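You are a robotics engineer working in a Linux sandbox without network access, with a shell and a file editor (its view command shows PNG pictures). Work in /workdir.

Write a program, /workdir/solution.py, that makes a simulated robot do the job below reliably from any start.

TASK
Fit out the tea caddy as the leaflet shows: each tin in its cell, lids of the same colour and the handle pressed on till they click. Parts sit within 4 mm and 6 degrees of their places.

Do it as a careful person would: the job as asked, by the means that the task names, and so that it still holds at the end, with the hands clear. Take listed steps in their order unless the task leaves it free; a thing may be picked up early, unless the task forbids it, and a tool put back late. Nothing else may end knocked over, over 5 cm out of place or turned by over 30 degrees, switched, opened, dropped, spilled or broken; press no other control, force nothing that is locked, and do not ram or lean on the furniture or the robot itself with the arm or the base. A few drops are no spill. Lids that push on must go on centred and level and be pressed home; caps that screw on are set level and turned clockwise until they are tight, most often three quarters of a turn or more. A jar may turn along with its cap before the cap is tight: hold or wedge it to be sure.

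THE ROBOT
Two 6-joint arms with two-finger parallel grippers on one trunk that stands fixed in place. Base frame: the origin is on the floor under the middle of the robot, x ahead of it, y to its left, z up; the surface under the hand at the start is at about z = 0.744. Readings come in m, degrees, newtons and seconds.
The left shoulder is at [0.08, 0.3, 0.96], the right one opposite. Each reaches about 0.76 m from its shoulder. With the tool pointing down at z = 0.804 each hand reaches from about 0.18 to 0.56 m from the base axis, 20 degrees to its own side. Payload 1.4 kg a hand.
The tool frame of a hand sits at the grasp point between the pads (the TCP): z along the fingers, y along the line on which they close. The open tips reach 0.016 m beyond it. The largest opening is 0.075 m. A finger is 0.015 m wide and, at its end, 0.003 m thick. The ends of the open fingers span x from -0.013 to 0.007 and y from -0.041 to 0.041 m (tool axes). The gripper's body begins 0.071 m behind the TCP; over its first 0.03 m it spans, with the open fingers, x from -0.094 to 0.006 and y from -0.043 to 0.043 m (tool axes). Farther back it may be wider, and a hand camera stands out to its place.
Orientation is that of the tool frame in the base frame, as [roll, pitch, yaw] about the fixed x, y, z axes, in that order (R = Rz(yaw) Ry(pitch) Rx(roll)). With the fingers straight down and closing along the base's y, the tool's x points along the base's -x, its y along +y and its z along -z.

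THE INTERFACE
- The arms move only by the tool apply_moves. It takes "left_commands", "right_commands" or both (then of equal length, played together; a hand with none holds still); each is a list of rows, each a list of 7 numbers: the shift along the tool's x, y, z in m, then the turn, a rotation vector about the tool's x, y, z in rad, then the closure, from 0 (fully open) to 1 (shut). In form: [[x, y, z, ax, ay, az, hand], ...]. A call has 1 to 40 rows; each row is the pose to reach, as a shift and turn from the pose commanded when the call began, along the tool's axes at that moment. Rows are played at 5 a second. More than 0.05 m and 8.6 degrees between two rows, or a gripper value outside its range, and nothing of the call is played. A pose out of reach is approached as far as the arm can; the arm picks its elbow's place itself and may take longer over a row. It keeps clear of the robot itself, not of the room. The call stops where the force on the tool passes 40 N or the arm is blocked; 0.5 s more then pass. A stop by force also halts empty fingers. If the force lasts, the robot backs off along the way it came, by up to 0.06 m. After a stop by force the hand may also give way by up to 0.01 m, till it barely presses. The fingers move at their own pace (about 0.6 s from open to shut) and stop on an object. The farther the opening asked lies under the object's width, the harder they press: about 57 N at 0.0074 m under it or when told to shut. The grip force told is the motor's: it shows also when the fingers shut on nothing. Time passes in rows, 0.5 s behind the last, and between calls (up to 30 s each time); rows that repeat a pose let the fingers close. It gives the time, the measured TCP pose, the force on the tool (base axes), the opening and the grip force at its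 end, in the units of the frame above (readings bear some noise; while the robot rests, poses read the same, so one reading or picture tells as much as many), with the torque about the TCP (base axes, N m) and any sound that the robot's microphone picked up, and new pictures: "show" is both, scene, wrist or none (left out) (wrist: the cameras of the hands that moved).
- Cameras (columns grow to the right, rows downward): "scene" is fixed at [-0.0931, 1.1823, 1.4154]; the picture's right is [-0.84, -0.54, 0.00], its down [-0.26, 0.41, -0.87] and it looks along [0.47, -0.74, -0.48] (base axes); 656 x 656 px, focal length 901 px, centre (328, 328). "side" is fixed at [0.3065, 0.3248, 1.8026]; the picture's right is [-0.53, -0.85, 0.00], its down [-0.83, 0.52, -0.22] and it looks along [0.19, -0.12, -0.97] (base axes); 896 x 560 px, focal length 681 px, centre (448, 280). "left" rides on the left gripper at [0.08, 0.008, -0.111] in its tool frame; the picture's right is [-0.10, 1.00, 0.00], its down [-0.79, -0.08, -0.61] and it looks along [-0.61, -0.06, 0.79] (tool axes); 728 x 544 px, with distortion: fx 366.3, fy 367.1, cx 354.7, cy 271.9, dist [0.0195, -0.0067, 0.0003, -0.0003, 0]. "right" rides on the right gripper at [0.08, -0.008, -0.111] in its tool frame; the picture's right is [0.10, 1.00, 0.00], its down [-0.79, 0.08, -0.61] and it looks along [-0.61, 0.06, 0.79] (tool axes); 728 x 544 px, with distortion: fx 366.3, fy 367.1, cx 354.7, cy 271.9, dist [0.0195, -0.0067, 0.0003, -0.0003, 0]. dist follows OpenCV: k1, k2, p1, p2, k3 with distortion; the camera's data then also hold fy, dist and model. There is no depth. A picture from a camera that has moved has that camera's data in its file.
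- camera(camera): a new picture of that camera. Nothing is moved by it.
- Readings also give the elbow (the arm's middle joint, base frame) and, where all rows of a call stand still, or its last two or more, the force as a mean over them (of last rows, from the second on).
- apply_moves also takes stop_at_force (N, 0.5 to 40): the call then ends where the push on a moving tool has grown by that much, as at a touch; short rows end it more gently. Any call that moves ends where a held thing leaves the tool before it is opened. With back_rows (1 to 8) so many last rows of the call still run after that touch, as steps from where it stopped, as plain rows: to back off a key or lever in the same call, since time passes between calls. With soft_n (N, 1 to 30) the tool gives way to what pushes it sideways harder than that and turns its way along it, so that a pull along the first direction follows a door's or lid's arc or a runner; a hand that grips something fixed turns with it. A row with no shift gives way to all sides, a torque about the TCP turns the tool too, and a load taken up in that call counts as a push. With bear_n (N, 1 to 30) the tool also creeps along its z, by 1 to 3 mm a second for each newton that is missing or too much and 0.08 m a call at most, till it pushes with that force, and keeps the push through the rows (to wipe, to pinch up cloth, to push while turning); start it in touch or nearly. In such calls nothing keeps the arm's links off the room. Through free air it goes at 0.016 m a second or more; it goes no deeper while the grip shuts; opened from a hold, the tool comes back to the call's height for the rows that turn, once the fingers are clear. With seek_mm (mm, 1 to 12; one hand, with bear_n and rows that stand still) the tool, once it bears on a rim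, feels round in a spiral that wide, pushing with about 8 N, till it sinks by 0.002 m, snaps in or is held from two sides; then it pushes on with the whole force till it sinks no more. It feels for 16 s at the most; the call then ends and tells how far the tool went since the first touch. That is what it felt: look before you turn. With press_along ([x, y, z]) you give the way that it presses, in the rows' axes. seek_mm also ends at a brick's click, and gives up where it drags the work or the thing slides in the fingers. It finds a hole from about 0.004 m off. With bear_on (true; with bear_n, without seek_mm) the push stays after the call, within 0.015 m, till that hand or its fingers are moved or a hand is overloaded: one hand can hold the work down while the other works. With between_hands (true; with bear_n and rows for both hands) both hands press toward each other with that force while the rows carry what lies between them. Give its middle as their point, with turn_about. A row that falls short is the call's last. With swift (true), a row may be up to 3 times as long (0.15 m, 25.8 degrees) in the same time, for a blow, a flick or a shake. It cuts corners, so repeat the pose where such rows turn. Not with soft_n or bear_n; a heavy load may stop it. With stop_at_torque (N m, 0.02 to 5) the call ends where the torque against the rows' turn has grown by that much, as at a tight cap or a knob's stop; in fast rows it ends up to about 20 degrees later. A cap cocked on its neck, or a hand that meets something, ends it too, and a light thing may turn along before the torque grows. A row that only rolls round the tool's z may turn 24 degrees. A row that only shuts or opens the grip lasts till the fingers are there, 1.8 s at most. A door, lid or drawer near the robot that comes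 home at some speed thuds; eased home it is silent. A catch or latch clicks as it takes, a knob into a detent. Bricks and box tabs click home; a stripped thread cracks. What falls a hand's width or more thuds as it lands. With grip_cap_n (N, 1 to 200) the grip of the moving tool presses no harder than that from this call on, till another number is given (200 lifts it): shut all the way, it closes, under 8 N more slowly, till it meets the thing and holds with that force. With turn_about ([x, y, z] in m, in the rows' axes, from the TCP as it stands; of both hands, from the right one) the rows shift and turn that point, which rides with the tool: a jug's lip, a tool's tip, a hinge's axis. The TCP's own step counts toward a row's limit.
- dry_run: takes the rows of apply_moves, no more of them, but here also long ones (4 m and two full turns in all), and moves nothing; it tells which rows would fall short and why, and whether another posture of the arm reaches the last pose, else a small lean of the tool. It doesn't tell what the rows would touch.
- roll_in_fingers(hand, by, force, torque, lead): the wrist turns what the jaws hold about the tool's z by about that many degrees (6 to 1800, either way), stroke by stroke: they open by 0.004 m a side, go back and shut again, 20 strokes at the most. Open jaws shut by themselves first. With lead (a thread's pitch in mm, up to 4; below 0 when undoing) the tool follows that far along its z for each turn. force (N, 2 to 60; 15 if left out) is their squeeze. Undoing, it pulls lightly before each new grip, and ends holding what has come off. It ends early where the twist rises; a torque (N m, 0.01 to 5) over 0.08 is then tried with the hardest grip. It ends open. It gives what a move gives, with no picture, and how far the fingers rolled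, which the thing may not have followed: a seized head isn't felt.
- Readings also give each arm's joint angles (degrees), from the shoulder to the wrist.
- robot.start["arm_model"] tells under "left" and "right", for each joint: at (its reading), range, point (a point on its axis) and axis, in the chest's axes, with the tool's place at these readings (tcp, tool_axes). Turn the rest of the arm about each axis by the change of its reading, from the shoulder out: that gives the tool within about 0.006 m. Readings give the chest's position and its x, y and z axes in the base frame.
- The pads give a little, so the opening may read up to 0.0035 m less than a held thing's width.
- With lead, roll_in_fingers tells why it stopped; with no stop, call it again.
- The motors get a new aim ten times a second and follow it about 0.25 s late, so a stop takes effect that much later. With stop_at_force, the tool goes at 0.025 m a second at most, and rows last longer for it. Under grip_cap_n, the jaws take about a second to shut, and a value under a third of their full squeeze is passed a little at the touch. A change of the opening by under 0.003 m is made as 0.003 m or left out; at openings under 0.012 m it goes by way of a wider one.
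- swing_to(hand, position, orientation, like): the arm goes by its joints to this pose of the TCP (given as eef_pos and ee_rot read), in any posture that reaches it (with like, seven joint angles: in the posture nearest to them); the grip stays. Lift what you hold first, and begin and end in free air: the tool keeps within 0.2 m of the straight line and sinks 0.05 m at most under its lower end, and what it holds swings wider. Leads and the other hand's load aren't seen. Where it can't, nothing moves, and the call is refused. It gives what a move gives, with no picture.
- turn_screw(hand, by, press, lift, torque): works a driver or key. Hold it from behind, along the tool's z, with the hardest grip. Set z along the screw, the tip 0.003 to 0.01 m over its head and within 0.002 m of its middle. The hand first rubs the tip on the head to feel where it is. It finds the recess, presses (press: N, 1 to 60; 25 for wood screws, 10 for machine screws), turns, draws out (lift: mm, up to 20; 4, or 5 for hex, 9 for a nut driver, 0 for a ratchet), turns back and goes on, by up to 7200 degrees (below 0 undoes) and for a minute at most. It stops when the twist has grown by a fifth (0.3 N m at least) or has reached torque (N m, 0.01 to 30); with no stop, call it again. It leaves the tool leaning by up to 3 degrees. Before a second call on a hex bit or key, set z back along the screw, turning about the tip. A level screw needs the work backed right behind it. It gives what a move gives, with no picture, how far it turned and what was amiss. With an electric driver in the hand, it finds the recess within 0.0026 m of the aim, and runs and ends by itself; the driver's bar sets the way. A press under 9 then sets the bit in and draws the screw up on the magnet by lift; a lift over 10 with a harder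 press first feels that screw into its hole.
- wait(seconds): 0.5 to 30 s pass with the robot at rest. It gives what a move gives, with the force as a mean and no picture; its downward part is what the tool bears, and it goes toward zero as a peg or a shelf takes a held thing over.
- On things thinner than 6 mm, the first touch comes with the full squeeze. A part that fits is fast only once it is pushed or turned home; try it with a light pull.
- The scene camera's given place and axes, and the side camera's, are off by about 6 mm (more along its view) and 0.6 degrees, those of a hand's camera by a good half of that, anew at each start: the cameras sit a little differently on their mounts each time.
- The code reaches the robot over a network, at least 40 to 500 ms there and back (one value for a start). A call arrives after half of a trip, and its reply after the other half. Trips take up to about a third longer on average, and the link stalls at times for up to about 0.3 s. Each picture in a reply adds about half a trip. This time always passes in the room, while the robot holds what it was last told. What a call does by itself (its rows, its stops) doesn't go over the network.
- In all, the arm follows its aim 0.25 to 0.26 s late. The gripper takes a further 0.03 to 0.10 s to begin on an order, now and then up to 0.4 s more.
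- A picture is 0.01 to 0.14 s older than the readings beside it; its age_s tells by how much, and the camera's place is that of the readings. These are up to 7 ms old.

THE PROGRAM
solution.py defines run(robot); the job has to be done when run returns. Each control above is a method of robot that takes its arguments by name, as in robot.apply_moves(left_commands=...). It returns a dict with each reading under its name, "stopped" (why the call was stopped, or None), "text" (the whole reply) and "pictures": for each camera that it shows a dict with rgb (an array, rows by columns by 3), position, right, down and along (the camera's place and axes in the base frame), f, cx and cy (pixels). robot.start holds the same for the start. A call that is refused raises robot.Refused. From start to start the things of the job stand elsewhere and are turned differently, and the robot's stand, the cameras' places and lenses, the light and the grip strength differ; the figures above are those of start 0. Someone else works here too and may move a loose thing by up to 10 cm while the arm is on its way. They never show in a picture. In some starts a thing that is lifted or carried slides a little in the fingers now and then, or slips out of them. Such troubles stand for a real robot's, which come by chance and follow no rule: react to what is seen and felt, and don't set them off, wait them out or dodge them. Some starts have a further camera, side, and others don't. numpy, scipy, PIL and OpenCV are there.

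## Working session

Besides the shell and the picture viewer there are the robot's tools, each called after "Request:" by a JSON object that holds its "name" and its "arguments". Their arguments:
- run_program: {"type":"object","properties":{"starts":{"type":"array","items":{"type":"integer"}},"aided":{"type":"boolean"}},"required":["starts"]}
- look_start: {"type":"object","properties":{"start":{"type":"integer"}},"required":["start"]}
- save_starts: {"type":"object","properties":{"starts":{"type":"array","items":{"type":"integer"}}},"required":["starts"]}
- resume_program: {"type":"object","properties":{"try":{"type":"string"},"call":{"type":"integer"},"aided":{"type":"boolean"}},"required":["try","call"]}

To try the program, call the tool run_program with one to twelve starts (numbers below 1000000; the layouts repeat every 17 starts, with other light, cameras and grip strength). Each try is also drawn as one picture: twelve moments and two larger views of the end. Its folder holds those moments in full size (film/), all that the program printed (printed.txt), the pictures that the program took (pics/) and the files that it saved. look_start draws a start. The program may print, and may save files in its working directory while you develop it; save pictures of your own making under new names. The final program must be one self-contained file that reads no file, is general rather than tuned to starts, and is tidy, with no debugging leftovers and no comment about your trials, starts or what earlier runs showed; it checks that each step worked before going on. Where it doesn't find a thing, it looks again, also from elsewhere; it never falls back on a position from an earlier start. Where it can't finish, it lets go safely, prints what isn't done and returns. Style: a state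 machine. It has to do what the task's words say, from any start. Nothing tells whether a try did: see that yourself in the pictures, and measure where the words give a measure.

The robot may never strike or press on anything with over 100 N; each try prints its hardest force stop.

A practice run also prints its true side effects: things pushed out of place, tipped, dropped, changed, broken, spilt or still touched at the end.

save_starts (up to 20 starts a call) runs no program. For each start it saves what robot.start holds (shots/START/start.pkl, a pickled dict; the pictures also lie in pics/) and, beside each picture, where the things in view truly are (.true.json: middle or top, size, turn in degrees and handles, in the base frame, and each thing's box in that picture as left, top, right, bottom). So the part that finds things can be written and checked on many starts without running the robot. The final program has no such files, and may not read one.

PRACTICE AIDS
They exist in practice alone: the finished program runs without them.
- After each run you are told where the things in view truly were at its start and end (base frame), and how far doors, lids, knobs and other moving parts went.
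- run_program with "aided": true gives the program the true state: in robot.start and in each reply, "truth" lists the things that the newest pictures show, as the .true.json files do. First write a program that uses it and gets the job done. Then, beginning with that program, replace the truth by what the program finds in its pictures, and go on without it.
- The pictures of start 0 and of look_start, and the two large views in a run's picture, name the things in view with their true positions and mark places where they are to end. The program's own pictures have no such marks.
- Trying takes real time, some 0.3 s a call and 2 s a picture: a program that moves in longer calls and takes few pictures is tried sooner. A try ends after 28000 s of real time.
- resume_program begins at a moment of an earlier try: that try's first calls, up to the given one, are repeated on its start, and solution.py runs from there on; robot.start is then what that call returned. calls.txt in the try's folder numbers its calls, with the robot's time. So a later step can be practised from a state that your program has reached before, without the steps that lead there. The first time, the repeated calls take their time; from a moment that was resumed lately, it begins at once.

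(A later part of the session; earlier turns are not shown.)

View /workdir/runs/032_start130/film.png

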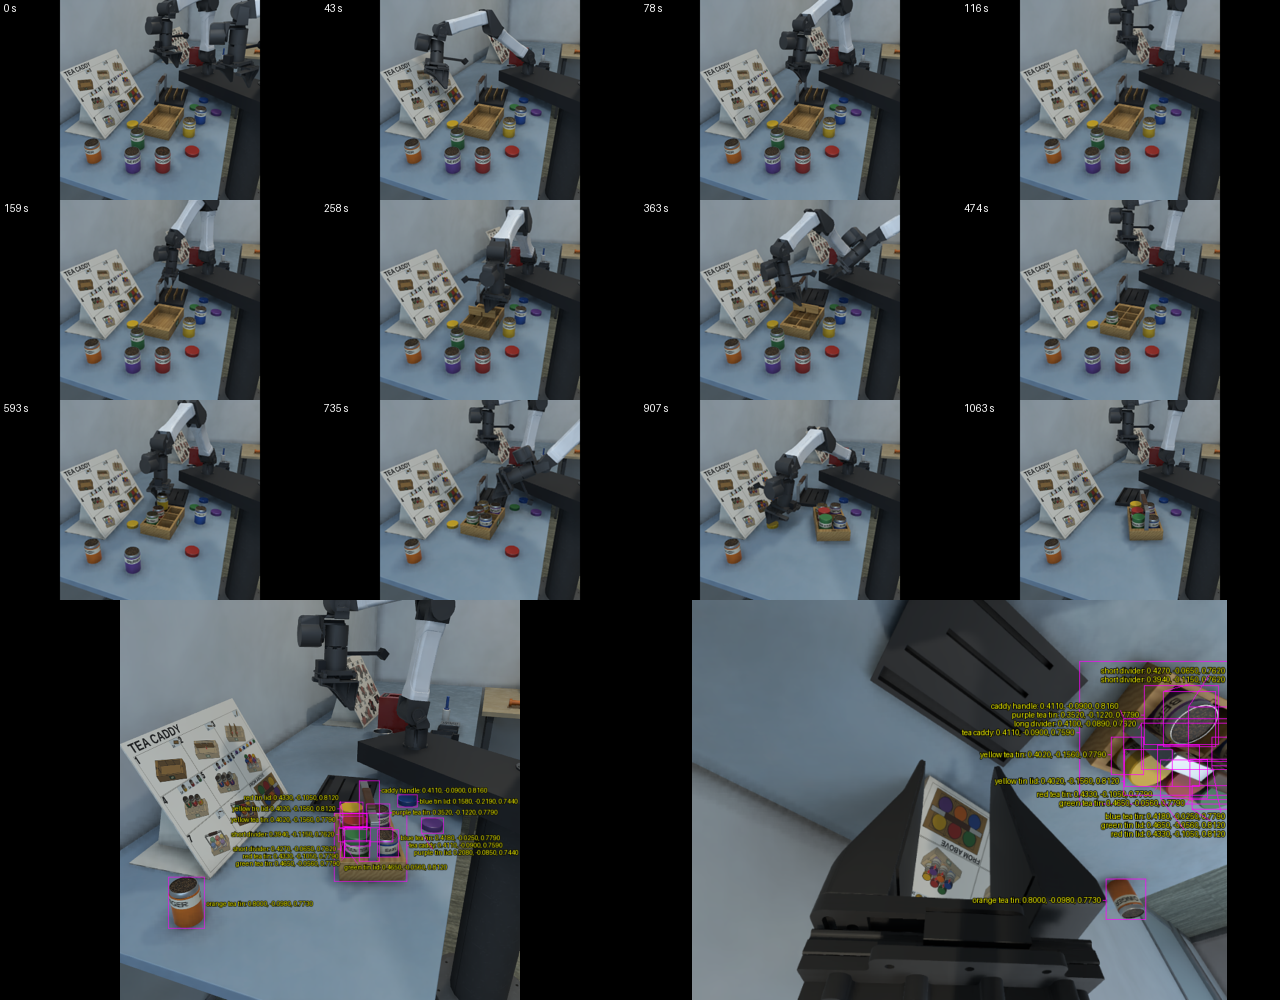

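```bash
cd /workdir && grep -E "MOVE|PRINT" runs/032_start130/log.txt | cut -c1-130; sed -n '/the arms/,$p' src/a_geometry.py
```

```text
[48 148] == MOVE long divider right -> caddy cost 3.2 tilt 6 from [ 285. -367.] to [ 474. -151.]
[81 226] == MOVE first short divider right -> caddy cost 1.5 tilt 3 from [ 257. -331.] to [ 497. -135.]
[118 310] == MOVE second short divider right -> caddy cost 2.6 tilt 10 from [ 229. -302.] to [ 446. -169.]
[161 405] == MOVE green tin right -> caddy cost 1.5 tilt 44 from [643. -74.] to [ 535. -144.]
[190 470] == MOVE red tin left -> caddy cost 2.0 tilt 50 from [631.  72.] to [ 487. -178.]
[224 550] == MOVE yellow tin right -> caddy cost 0.3 tilt 2 from [433. -26.] to [ 436. -209.]
[251 614] == MOVE blue tin right -> caddy cost 0.3 tilt 2 from [326. -74.] to [502. -94.]
[279 670] == MOVE purple tin left -> caddy cost 2.8 tilt 62 from [711.  18.] to [ 403. -160.]
[306 736] == MOVE caddy right -> table cost 0.7 tilt 20 from [ 468. -151.] to [388. -71.]
[326 780] == MOVE green lid right -> green tin cost 2.6 tilt 6 from [ 255. -185.] to [445. -37.]
[351 838] == MOVE red lid left -> red tin cost 3.0 tilt 19 from [499.  67.] to [411. -87.]
[375 896] == MOVE yellow lid right -> yellow tin cost 2.8 tilt 11 from [ 591. -217.] to [ 380. -137.]
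[398 953] == MOVE caddy right -> table cost 1.9 tilt 20 from [389. -71.] to [409. -91.]
[413 984] == MOVE handle right -> caddy cost 0.5 tilt 6 from [ 310. -391.] to [410. -90.]
[445 1063] PRINT Not done: orange lid, orange tin, blue lid, purple lid
keeps their poses and learns the arms' and cameras' errors from the same fits. Strategy picks the
next move, Planner finds free postures and paths for it, and Arms drives the soft joints. Job, at
the end of the file, is the state machine that carries out and checks each move:

    SURVEY > CHOOSE > REACH > GRIP > LIFT > CARRY > ENTER > LOWER > PRESS > RELEASE > CHECK > CHOOSE ... > FINISH

SLIDE brings the caddy, the rack or a far lid nearer, and SEARCH looks for what hasn't been seen.
A setback leads to RECOVER, and from there to RETRY with the part in hand, or to RETRIEVE without it.

Lengths are in millimetres, angles in radians unless named otherwise, poses are 4 x 4 matrices.
"""
from contextlib import suppress
from copy import deepcopy
from dataclasses import dataclass, replace
from enum import Enum
from functools import cached_property
from itertools import chain, islice, product

import cv2
import numpy as np
from numpy.linalg import inv, norm, solve
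from scipy.spatial import ConvexHull, KDTree
from scipy.spatial.transform import Rotation

DEG = np.pi / 180
SIDES = (-1, 1)
HANDS = ("left", "right")
FIXED_CAMERAS = ("side", "scene")
OTHER = {"left": "right", "right": "left"}
RANDOM = np.random.default_rng(0)


# ---------------------------------------------------------------- geometry

def shift(x=0.0, y=0.0, z=0.0):
    offset = np.stack(np.broadcast_arrays(x, y, z), -1)
    pose = np.tile(np.eye(4), offset.shape[:-1] + (1, 1))
    pose[..., :3, 3] = offset
    return pose


def turn(axis, angle):
    i, j = {"x": (1, 2), "y": (2, 0), "z": (0, 1)}[axis]
    pose = np.tile(np.eye(4), np.shape(angle) + (1, 1))
    pose[..., i, i] = pose[..., j, j] = np.cos(angle)
    pose[..., j, i] = np.sin(angle)
    pose[..., i, j] = -np.sin(angle)
    return pose


def to_pose(vector):
    """The pose for a shift followed by a rotation vector."""
    vector = np.array(vector, float)
    pose = shift(*vector[..., :3].T)
    pose[..., :3, :3] = Rotation.from_rotvec(vector[..., 3:]).as_matrix()
    return pose


def to_vector(pose):
    return np.concatenate([pose[..., :3, 3], Rotation.from_matrix(pose[..., :3, :3]).as_rotvec()], -1)


def part_way(start, end, share):
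    return start @ to_pose(share * to_vector(inv(start) @ end))


def rotate(pose, vectors):
    return vectors @ np.swapaxes(pose[..., :3, :3], -1, -2)


def carry(pose, points):
    return rotate(pose, np.asarray(points, float)) + pose[..., None, :3, 3]


def adjoint(pose):
    """Takes a small motion from a pose's own axes to those of its parent."""
    matrix = np.zeros((6, 6))
    matrix[:3, :3] = matrix[3:, 3:] = pose[:3, :3]
    matrix[:3, 3:] = np.cross(pose[:3, 3], pose[:3, :3].T).T
    return matrix


def unit(vectors):
    return vectors / (norm(vectors, axis=-1, keepdims=True) + 1e-12)


def heading(pose):
    return np.arctan2(pose[1, 0], pose[0, 0])


def lean(pose):
    return np.arccos(np.clip(pose[..., 2, 2], -1, 1))


def upright(pose):
    return shift(*pose[:3, 3]) @ turn("z", heading(pose))


def alike(first, second, millimetres, degrees):
    changes = norm((first - second)[..., :3, :], axis=-2)
    return (changes[..., 3] < millimetres) & (changes[..., :3].max(-1) < degrees * DEG)


def grid(*axes):
    return np.stack(np.meshgrid(*axes, indexing="ij"), -1).reshape(-1, len(axes)).astype(float)


# ---------------------------------------------------------------- the arms' kinematics

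SHOULDER = {"left": np.array([60.0, 300.0, 960.0]), "right": np.array([60.0, -300.0, 960.0])}
UPPER_ARM, FOREARM, FOREARM_BEND = 264.0, np.hypot(245, 60), np.arctan2(245, 60)
JOINTS = (((0, 0, 0), "z", 1), ((20, 0, 0), "y", 1), ((0, 0, UPPER_ARM), "y", 1),
          ((245, 0, 60), "y", 1), ((74, 0, 0), "z", -1), ((0, 0, 0), "x", 1))
FLANGE = shift(166.3, 0, -44) @ turn("y", 90 * DEG)
LOWEST = np.array([-120, -80, -72, -85, -85, -114]) * DEG
HIGHEST = np.array([120, 112, 80, 85, 85, 114]) * DEG
SWING, LIFT, PLANE, ALL = (np.isin(range(6), joints) for joints in (0, 1, (1, 2, 3), range(6)))


def links(hand, joints):
    """The poses of the six joints and of the tool."""
    pose, poses = shift(*SHOULDER[hand]), []
    for k, (offset, axis, sign) in enumerate(JOINTS):
        pose = pose @ shift(*offset) @ turn(axis, sign * joints[..., k])
        poses.append(pose)
    return poses + [pose @ FLANGE]


def forward(hand, joints):
    return links(hand, joints)[-1]


def jacobian(hand, joints):
    """The tool's motion, in its own axes, for each joint's turn."""
    *poses, tool = links(hand, joints)
    return np.array([sign * adjoint(inv(tool) @ pose)[:, 3 + "xyz".index(axis)]
                     for pose, (_, axis, sign) in zip(poses, JOINTS)]).T


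def torques(hand, joints, point, force):
    """What the joints have to give for a force at a point of the tool."""
    *poses, tool = links(hand, joints)
    place = carry(tool, [point])[..., 0, :]
    return np.stack([sign * (np.cross(place - pose[..., :3, 3], force) * pose[..., :3, "xyz".index(axis)]).sum(-1)
                     for pose, (_, axis, sign) in zip(poses, JOINTS)], -1)


def bend(out, up):
    """Shoulder and elbow angles that put the wrist so far out and up from the shoulder, or as far as it gets."""
    cosine = (out ** 2 + up ** 2 - UPPER_ARM ** 2 - FOREARM ** 2) / (2 * UPPER_ARM * FOREARM)
    elbow = np.arccos(np.clip(cosine, -1, np.cos(LOWEST[2] + FOREARM_BEND)))
    inner = np.arctan2(FOREARM * np.sin(elbow), UPPER_ARM + FOREARM * np.cos(elbow))
    return np.arctan2(out, up) - inner, elbow - FOREARM_BEND


def inverse(hand, tool):
    wrist = shift(*-SHOULDER[hand]) @ tool @ inv(FLANGE)
    swing = np.arctan2(wrist[..., 1, 3], wrist[..., 0, 3])
    wrist = turn("z", -swing) @ wrist
    yaw = -np.arcsin(np.clip(wrist[..., 1, 0], -1, 1))
    pitch = np.arctan2(-wrist[..., 2, 0], wrist[..., 0, 0])
    rest = turn("z", yaw) @ turn("y", -pitch) @ wrist
    roll = np.arctan2(rest[..., 2, 1], rest[..., 1, 1])
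    shoulder, elbow = bend(wrist[..., 0, 3] - 20 - 74 * np.cos(pitch), wrist[..., 2, 3] + 74 * np.sin(pitch))
    return np.stack([swing, shoulder, elbow, pitch - shoulder - elbow, yaw, roll], -1)


def leeway(joints):
    """How far the joints are from their nearest limit."""
    return np.minimum(joints - LOWEST, HIGHEST - joints).min(-1)


def raised(joints, height):
    """The posture with the hand lifted, and drawn in as far as the reach demands."""
    upper, fore = joints[1], joints[1] + joints[2] + FOREARM_BEND
    out = UPPER_ARM * np.sin(upper) + FOREARM * np.sin(fore)
    up = UPPER_ARM * np.cos(upper) + FOREARM * np.cos(fore)
    reach = max(np.hypot(out, up), 505)
    up = min(up + height, 480)
    shoulder, elbow = bend(min(out, np.sqrt(reach ** 2 - up ** 2)), up)
    lifted = np.r_[joints[0], shoulder, elbow, joints[1:4].sum() - shoulder - elbow, joints[4:]]
    return np.clip(lifted, np.minimum(LOWEST, joints), np.maximum(HIGHEST, joints))


def read_tool(reply, hand):
    tool = shift(*np.array(reply[hand + "_eef_pos"]) * 1000)
    tool[:3, :3] = Rotation.from_euler("xyz", reply[hand + "_ee_rot"], degrees=True).as_matrix()
    return tool


def read_joints(reply, hand):
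    """Joint angles, with the elbow up, that agree best with the rounded readings of both joints and tool."""
    joints = (np.array(reply[hand + "_joint angles"])[[0, 1, 3, 4, 5, 6]] - [0, 0, 90, 0, 90, 0]) * DEG
    if hand == "left":
        joints *= [-1, 1, 1, 1, -1, -1]
    scale = np.repeat([1, 1 / DEG], 3)
    error = to_vector(inv(forward(hand, joints)) @ read_tool(reply, hand)) * scale
    slopes = jacobian(hand, joints) * scale[:, None] * DEG
    joints += solve(slopes.T @ slopes + np.eye(6), slopes.T @ error) * DEG
    return joints if joints[2] > LOWEST[2] else inverse(hand, forward(hand, joints))
```

```bash
cd /workdir && dev/lg.sh 032_start126 572 586 130; echo; dev/lg.sh 032_start125 686 698 130; sed -n 1,280p src/d_world.py
```

```text
572 look lr ca ra ha 10 [-.3 -.7 20.1 -.3 -1.3 18.4] lean [.5 .3]
573 go [-.1 -.1 1.8 0 0 0] [0 -.7 24.8 0 -1.3 23.2] lean [.4 .2]
573 PRINT ENTER: the handle doesn't go in
573 RECOVER
573 RETRY
574 go [.6 0 2.9 0 -.1 0] [-.3 -.3 32.4 -.3 -.7 30.5] lean [.5 .1]
574 CARRY
577 look lr ca ra ha 12 [-.4 1.1 31.9 -.4 .5 31.8] lean [0 -.5]
577 ENTER
577 settle 0 3 [.9 -.2 -1.4 -.1 -.2 .2]
581 settle 4 .35 [-1.1 -.2 -4.4 -.1 .2 .1]
582 look lr ca ra ha 12 [.7 -.4 24.8 .7 -1.3 26] lean [-.3 .2]
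583 settle 1 .35 [-1.6 -.3 -4.4 -.1 .3 .2]
584 look lr ca ra ha 12 [1 -.5 24.3 1 -1.5 26.2] lean [-.5 .3]
584 settle 0 .35 [-1.4 -.4 -4.8 -.1 .3 .3]
585 dip [-.1 1 19 -.1 0 19.6] lean [-.2 -.2]
586 look lr ca ra ha 12 [.1 .1 19.9 .1 -.6 20.2] lean [-.1 0]

686 look lr ca ha 11 [-.7 -.2 20.5 -.7 -.1 20.5] lean [0 -.1]
687 go [-.5 -.1 -1.8 0 0 0] [-.8 .2 26.8 -.8 .3 26.8] lean [0 -.2]
687 PRINT ENTER: the handle doesn't go in
687 RECOVER
687 RETRY
688 go [-.5 -.2 -2.3 0 0 0] [-1 .6 37.5 -1 .8 37.5] lean [0 -.2]
688 CARRY
691 look lr ca ra ha 12 [-.5 .7 37.5 -.5 1.5 37.2] lean [.1 -.5]
691 ENTER
692 settle 1 3 [-2.2 -.5 -1.1 0 .2 -.2]
695 settle 3 .35 [-1.5 -.5 -2.9 0 .2 -.2]
696 look lr ca ra ha 12 [-.5 .2 23.3 -.5 1.3 23.2] lean [0 -.2]
696 settle 0 .35 [-.9 -.4 -2.8 0 .1 -.3]
697 dip [-.3 -.7 19.2 -.3 .4 19.3] lean [0 .2]
698 look lr ca ra ha 12 [-.4 -.5 19.8 -.4 .6 19.7] lean [0 .2]


# ---------------------------------------------------------------- what is where

def spread(x=0.0, y=0.0, z=0.0, roll=0.0, pitch=0.0, yaw=0.0):
    """The covariance for standard deviations in millimetres and degrees."""
    return np.diag(np.array([x, y, z, roll * DEG, pitch * DEG, yaw * DEG]) ** 2)


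def level(pose, covariance):
    """A covariance that is given in level axes, in those of a body with this pose."""
    axes = adjoint(inv(pose) @ shift(*pose[:3, 3]))
    return axes @ covariance @ axes.T


JOINT_OFFSET, OFFSET_DOUBT = np.array([[0, 0.26, 0, 0, 0, 0], [0.5, 0.35, 0.3, 2.5, 2, 2]]) * DEG
JOINT_SAG, SAG_DOUBT = np.array([[0, 0.35, -0.1, 2.26, 0, 0], [0.6, 0.25, 0.2, 0.45, 0, 0]]) * DEG
BACKLASH, PLAY_DOUBT = np.array([[0.18, 0.05, 0.02, 0.05, 0.08, 0.07], [0.09, 0.05, 0.05, 0.09, 0.13, 0.07]]) * DEG
BASE_PITCH, BASE_DOUBT = -0.66 * DEG, spread(3, 3, 2.5, 0.25, 0.35)
BASE_PER_WRIST_OFFSET = 245.0
MODEL_ERROR = spread(0.12, 0.12, 0.12, 0.08, 0.08, 0.08)


@dataclass
class Body:
    parent: str
    pose: np.ndarray
    shape: Shape


@dataclass
class Match:
    """A shape fitted to a picture: its pose before the camera and how firmly the picture tells that."""
    score: float = 0.0
    share: float = 0.0
    extent: float = 0.0
    surprise: float = 0.0
    pose: np.ndarray = None
    information: np.ndarray = None
    pull: np.ndarray = None


class World:
    """A Kalman filter over the arms' errors, the cameras' mounts and the poses of the things."""

    def __init__(self, stance):
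        self.bodies, self.spans, self.values, self.covariance = {}, {}, {}, np.zeros((0, 0))
        self.stance = dict(stance)
        self.slack = {hand: np.zeros(6) for hand in HANDS}
        for hand in HANDS:
            for name, value, doubt in (("offset", JOINT_OFFSET, OFFSET_DOUBT), ("sag", JOINT_SAG, SAG_DOUBT),
                                       ("play", np.zeros(6), PLAY_DOUBT)):
                self.values[f"{hand} {name}"] = value.copy()
                self.forget(f"{hand} {name}", np.diag(doubt ** 2))
            self.put(hand + " base", None, shift(*SHOULDER[hand]) @ turn("y", BASE_PITCH), BASE_DOUBT)
            self.put(hand + " gripper", hand, np.eye(4), spread(), gripper_shape(stance[hand][1]))
            coupling = np.eye(len(self.covariance))
            coupling[self.spans[hand + " base"].start, self.spans[hand + " offset"].start + 3] = BASE_PER_WRIST_OFFSET
            self.covariance = coupling @ self.covariance @ coupling.T

    def copy(self):
        return deepcopy(self, {id(body.shape): body.shape for body in self.bodies.values()})

    def forget(self, name, covariance):
        if name not in self.spans:
            self.spans[name] = slice(len(self.covariance), len(self.covariance) + 6)
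            self.covariance = np.pad(self.covariance, (0, 6))
        span = self.spans[name]
        self.covariance[span] = self.covariance[:, span] = 0
        self.covariance[span, span] = covariance

    def loosen(self, name, covariance):
        self.covariance[self.spans[name], self.spans[name]] += covariance

    def put(self, name, parent, pose, covariance, shape=None):
        known = self.bodies.get(name)
        self.bodies[name] = Body(parent, pose, shape or (known and known.shape))
        self.forget(name, covariance)

    def attach(self, name, parent):
        """Lets a body ride with another one from now on."""
        pose, slopes = self.relation(parent, name)
        change = np.eye(len(self.covariance))
        change[self.spans[name]] = slopes
        self.covariance = change @ self.covariance @ change.T
        self.bodies[name].parent, self.bodies[name].pose = parent, pose

    def riders(self, parent):
        return [name for name, body in self.bodies.items() if body.parent == parent and name in SHAPES]

    def take_stance(self, stance):
        """Follows the arms to their joint angles and openings; a joint's play is drawn anew as it turns."""
        for hand, (joints, opening) in stance.items():
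            span = self.spans[hand + " play"]
            change = joints - self.stance[hand][0]
            stretch = self.levers(hand, np.array([joints, self.stance[hand][0]]))[:, 0]
            kept = np.exp(-np.abs(change) / (2 * DEG) - SWING * np.ptp(stretch))
            self.slack[hand] = np.clip(self.slack[hand] - change, -BACKLASH, BACKLASH)
            self.values[hand + " play"] *= kept
            self.covariance[span] *= kept[:, None]
            self.covariance[:, span] *= kept
            self.loosen(hand + " play", np.diag((PLAY_DOUBT * (1 + 2 * SWING * stretch[0])) ** 2 * (1 - kept ** 2)))
            if opening != self.stance[hand][1]:
                self.bodies[hand + " gripper"].shape = gripper_shape(opening)
        self.stance = dict(stance)

    @staticmethod
    def levers(hand, joints):
        """What each joint's error grows with: the hand's leverage or, for the first, the stretch of the arm."""
        swing, *poses, tool = links(hand, joints)
        weight = (tool @ shift(-44, 0, -100))[..., :2, 3]
        return np.stack([np.maximum(-joints[..., 2] / DEG - 35, 0) / 30,
                         *(((weight - pose[..., :2, 3]) * swing[..., :2, 0]).sum(-1) / 400 for pose in poses)], -1)

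    def joint_error(self, hand, joints):
        """What the true joint angles have beyond their readings."""
        offset, play, sag = (self.values[f"{hand} {name}"] for name in ("offset", "play", "sag"))
        return offset + play + self.slack[hand] + sag * self.levers(hand, joints)

    def base_error(self, hand):
        return self.bodies[hand + " base"].pose @ shift(*-SHOULDER[hand])

    def tool_at(self, hand, joints):
        """Where the tool truly is at these readings."""
        return self.base_error(hand) @ forward(hand, joints + self.joint_error(hand, joints))

    def joints_for(self, hand, tool):
        """The readings at which the tool truly has this pose."""
        true = inverse(hand, inv(self.base_error(hand)) @ tool)
        return true - self.joint_error(hand, true - self.joint_error(hand, true))

    def locate(self, name):
        """A body's pose, and its motion in its own axes for a change of each unknown."""
        slopes = np.zeros((6, len(self.covariance)))
        if name is None:
            return np.eye(4), slopes
        if name in HANDS:
            joints = self.stance[name][0]
            true = joints + self.joint_error(name, joints)
            slopes[:, self.spans[name + " offset"]] = slopes[:, self.spans[name + " play"]] = arm = jacobian(name, true)
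            slopes[:, self.spans[name + " sag"]] = arm * self.levers(name, joints)
            slopes[:, self.spans[name + " base"]] = adjoint(inv(forward(name, true)) @ shift(*SHOULDER[name]))
            return self.tool_at(name, joints), slopes
        body = self.bodies[name]
        parent, slopes = self.locate(body.parent)
        slopes = adjoint(inv(body.pose)) @ slopes
        slopes[:, self.spans[name]] += np.eye(6)
        return parent @ body.pose, slopes

    def pose(self, name):
        if name is None:
            return np.eye(4)
        if name in HANDS:
            return self.tool_at(name, self.stance[name][0])
        return self.pose(self.bodies[name].parent) @ self.bodies[name].pose

    def relation(self, frame, name):
        (origin, origin_slopes), (pose, slopes) = self.locate(frame), self.locate(name)
        relative = inv(origin) @ pose
        return relative, slopes - adjoint(inv(relative)) @ origin_slopes

    def doubt(self, frame, name):
        slopes = self.relation(frame, name)[1]
        return slopes @ self.covariance @ slopes.T

    def clearance(self, points, names, limit):
        """The distance, up to a limit, from each point to the nearest of these bodies."""
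        gaps, limit = np.zeros(points.shape[:-1]) + limit, np.reshape(limit, (-1, 1))
        for name in names:
            shape, pose = self.bodies[name].shape, self.pose(name)
            corners = carry(pose, box(*zip(shape.low, shape.high)))
            near = ((points > corners.min(0) - limit) & (points < corners.max(0) + limit)).all(-1)
            if near.any():
                gaps[near] = np.minimum(gaps[near], shape.distance(carry(inv(pose), points[near])))
        return gaps

    def in_sight(self, picture, points, ignoring=None):
        """Which points lie in the picture with no body or arm before them."""
        camera = self.pose(picture.camera)
        eye, seen = camera[:3, 3], picture.shows(carry(inv(camera), points))
        sight, distance = unit(points - eye), norm(points - eye, axis=1, keepdims=True)
        for hand in HANDS:
            if self.bodies[picture.camera].parent != hand:
                centres, radii = spheres(hand, self.stance[hand][0], ARM_SPHERES)
                nearest = eye + np.clip(sight @ (centres - eye).T, 0, distance)[..., None] * sight[:, None]
                seen &= (norm(nearest - centres, axis=2) > radii).all(1)
        for name, body in self.bodies.items():
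            if body.shape and name != ignoring and seen.any():
                pose = self.pose(name)
                middle = carry(pose, [body.shape.middle])[0] - eye
                near = seen & (middle @ middle - (sight @ middle) ** 2 < (body.shape.radius + 2) ** 2)
                if near.any():
                    local = carry(inv(pose), np.vstack([eye, points[near]]))
                    seen[near] = ~body.shape.hides(local[1:], local[0], 1.0 if "gripper" in name else 0.3)
        return seen

    def visible_edges(self, picture, name, motion):
        """The edges in sight if the body had moved so, and their share of those that face the camera."""
        shape, pose = self.bodies[name].shape, self.pose(name) @ to_pose(motion)
        eye = (inv(pose) @ self.pose(picture.camera))[:3, 3]
        edges = shape.edges(eye)
        edges = edges[~shape.hides(edges[:, :3], eye, -0.3)]
        seen = self.in_sight(picture, carry(pose, edges[:, :3]), name)
        return edges[seen], seen.sum() / max(len(seen), 1)

    def match(self, picture, name, slack=0):
        """Fits a body to a picture within what is known of its pose, widened by the slack."""
        pose = self.relation(picture.camera, name)[0]
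        covariance = self.doubt(picture.camera, name) + MODEL_ERROR + slack
        edges, share = self.visible_edges(picture, name, np.zeros(6))
        if len(edges) < 12:
            return Match(share=share)
        matches = [self.refine(picture, name, pose, covariance, motion)
                   for motion in likely_motions(picture, pose, covariance, edges)]
        return max(matches, key=lambda match: match.score - 0.002 * match.surprise)

    def refine(self, picture, name, pose, covariance, motion):
        edges, share = self.visible_edges(picture, name, motion)
        if len(edges) < 12:
            return Match(share=share)
        prior, nudges = inv(covariance), np.vstack([np.zeros(6), np.diag([1e-2] * 3 + [1e-4] * 3)])
        for reach in (5, 3, 2, 1.5):
            pixels, normals, scale = picture.trace(pose @ to_pose(motion), edges)
            distance, contrast = picture.nearest_edges(pixels, normals, reach)
            length = np.minimum(scale * EDGE_SPACING / 5, 1)
            moved = picture.project(carry(pose @ to_pose(motion) @ to_pose(nudges), edges[:, :3]))
            slopes = ((moved[1:] - moved[0]) * normals).sum(-1).T / np.diag(nudges[1:])
            misfit = distance
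            for _ in range(4):
                weights = length * np.clip((contrast - 5) / 25, 0, 1) / (1 + (2 * misfit / reach) ** 2) ** 2 / 0.6 ** 2
                information = slopes.T @ (slopes * weights[:, None])
                step = solve(information + prior, slopes.T @ (weights * distance) - prior @ motion)
                misfit = distance - slopes @ step
            motion = to_vector(to_pose(motion) @ to_pose(step))
        support = picture.support((pixels + distance[:, None] * normals)[None], normals[None], 0)[0]
        agreement = np.minimum(2.5 * support, 1) / (1 + misfit ** 4)
        score = (agreement * length).sum() / (length.sum() + 2)
        return Match(score, share, length.sum(), motion @ prior @ motion, pose @ to_pose(motion), information,
                     slopes.T @ (weights * misfit))

    def absorb(self, picture, name, match, blur=0):
        """Takes in a match, but not what it tells of motions within the blur."""
        total = np.zeros(len(self.covariance))
        for _ in range(3):
            pose, slopes = self.relation(picture.camera, name)
            motion = to_vector(inv(pose) @ match.pose)
            shared = self.covariance @ slopes.T
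            gain = shared @ inv(np.eye(6) + match.information @ (slopes @ shared + MODEL_ERROR + blur))
            change = gain @ (match.information @ (motion + slopes @ total) + match.pull) - total
            total += change
            for key, value in self.values.items():
                value += change[self.spans[key]]
            for key, body in self.bodies.items():
                body.pose = body.pose @ to_pose(change[self.spans[key]])
            if norm(motion[:3]) < 2:
                break
        self.covariance -= gain @ match.information @ shared.T
        self.covariance = (self.covariance + self.covariance.T) / 2


def likely_motions(picture, pose, covariance, edges):
    """A coarse-to-fine search for the motions that bring a body's edges onto the picture's."""
    edges = edges[::1 + len(edges) // 130]
    root, prior = np.linalg.cholesky(covariance), inv(covariance)
    pixels = picture.project(carry(pose @ to_pose(np.vstack([np.zeros(6), root.T])), edges[:, :3]))
    blur = np.sqrt(np.median(((pixels[1:] - pixels[0]) ** 2).sum((0, 2))))
    best, width = np.zeros((1, 6)), 1.3
    if blur < 1.5:
        return best
    top = int(np.clip(np.log2(blur / 1.5), 0, 3))
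    for level in (top, *range(top, -1, -1)):
        motions = np.vstack([best, np.resize(best, (300, 6)) + width * RANDOM.normal(size=(300, 6)) @ root.T])
        pixels, normals, _ = picture.trace(pose @ to_pose(motions), edges)
        scores = picture.support(pixels, normals, level).mean(1) - 0.002 * (motions @ prior * motions).sum(1)
        kept = []
        while len(kept) < 8 and np.isfinite(scores.max()):
            kept.append(scores.argmax())
            scores[np.abs(pixels[:, ::8] - pixels[kept[-1], ::8]).mean((1, 2)) < 0.7 * 2 ** level] = -np.inf
        best, width = motions[kept], min(0.6, 1.5 * 2 ** level / blur)
    return np.vstack([best[:2], np.zeros(6)])
```

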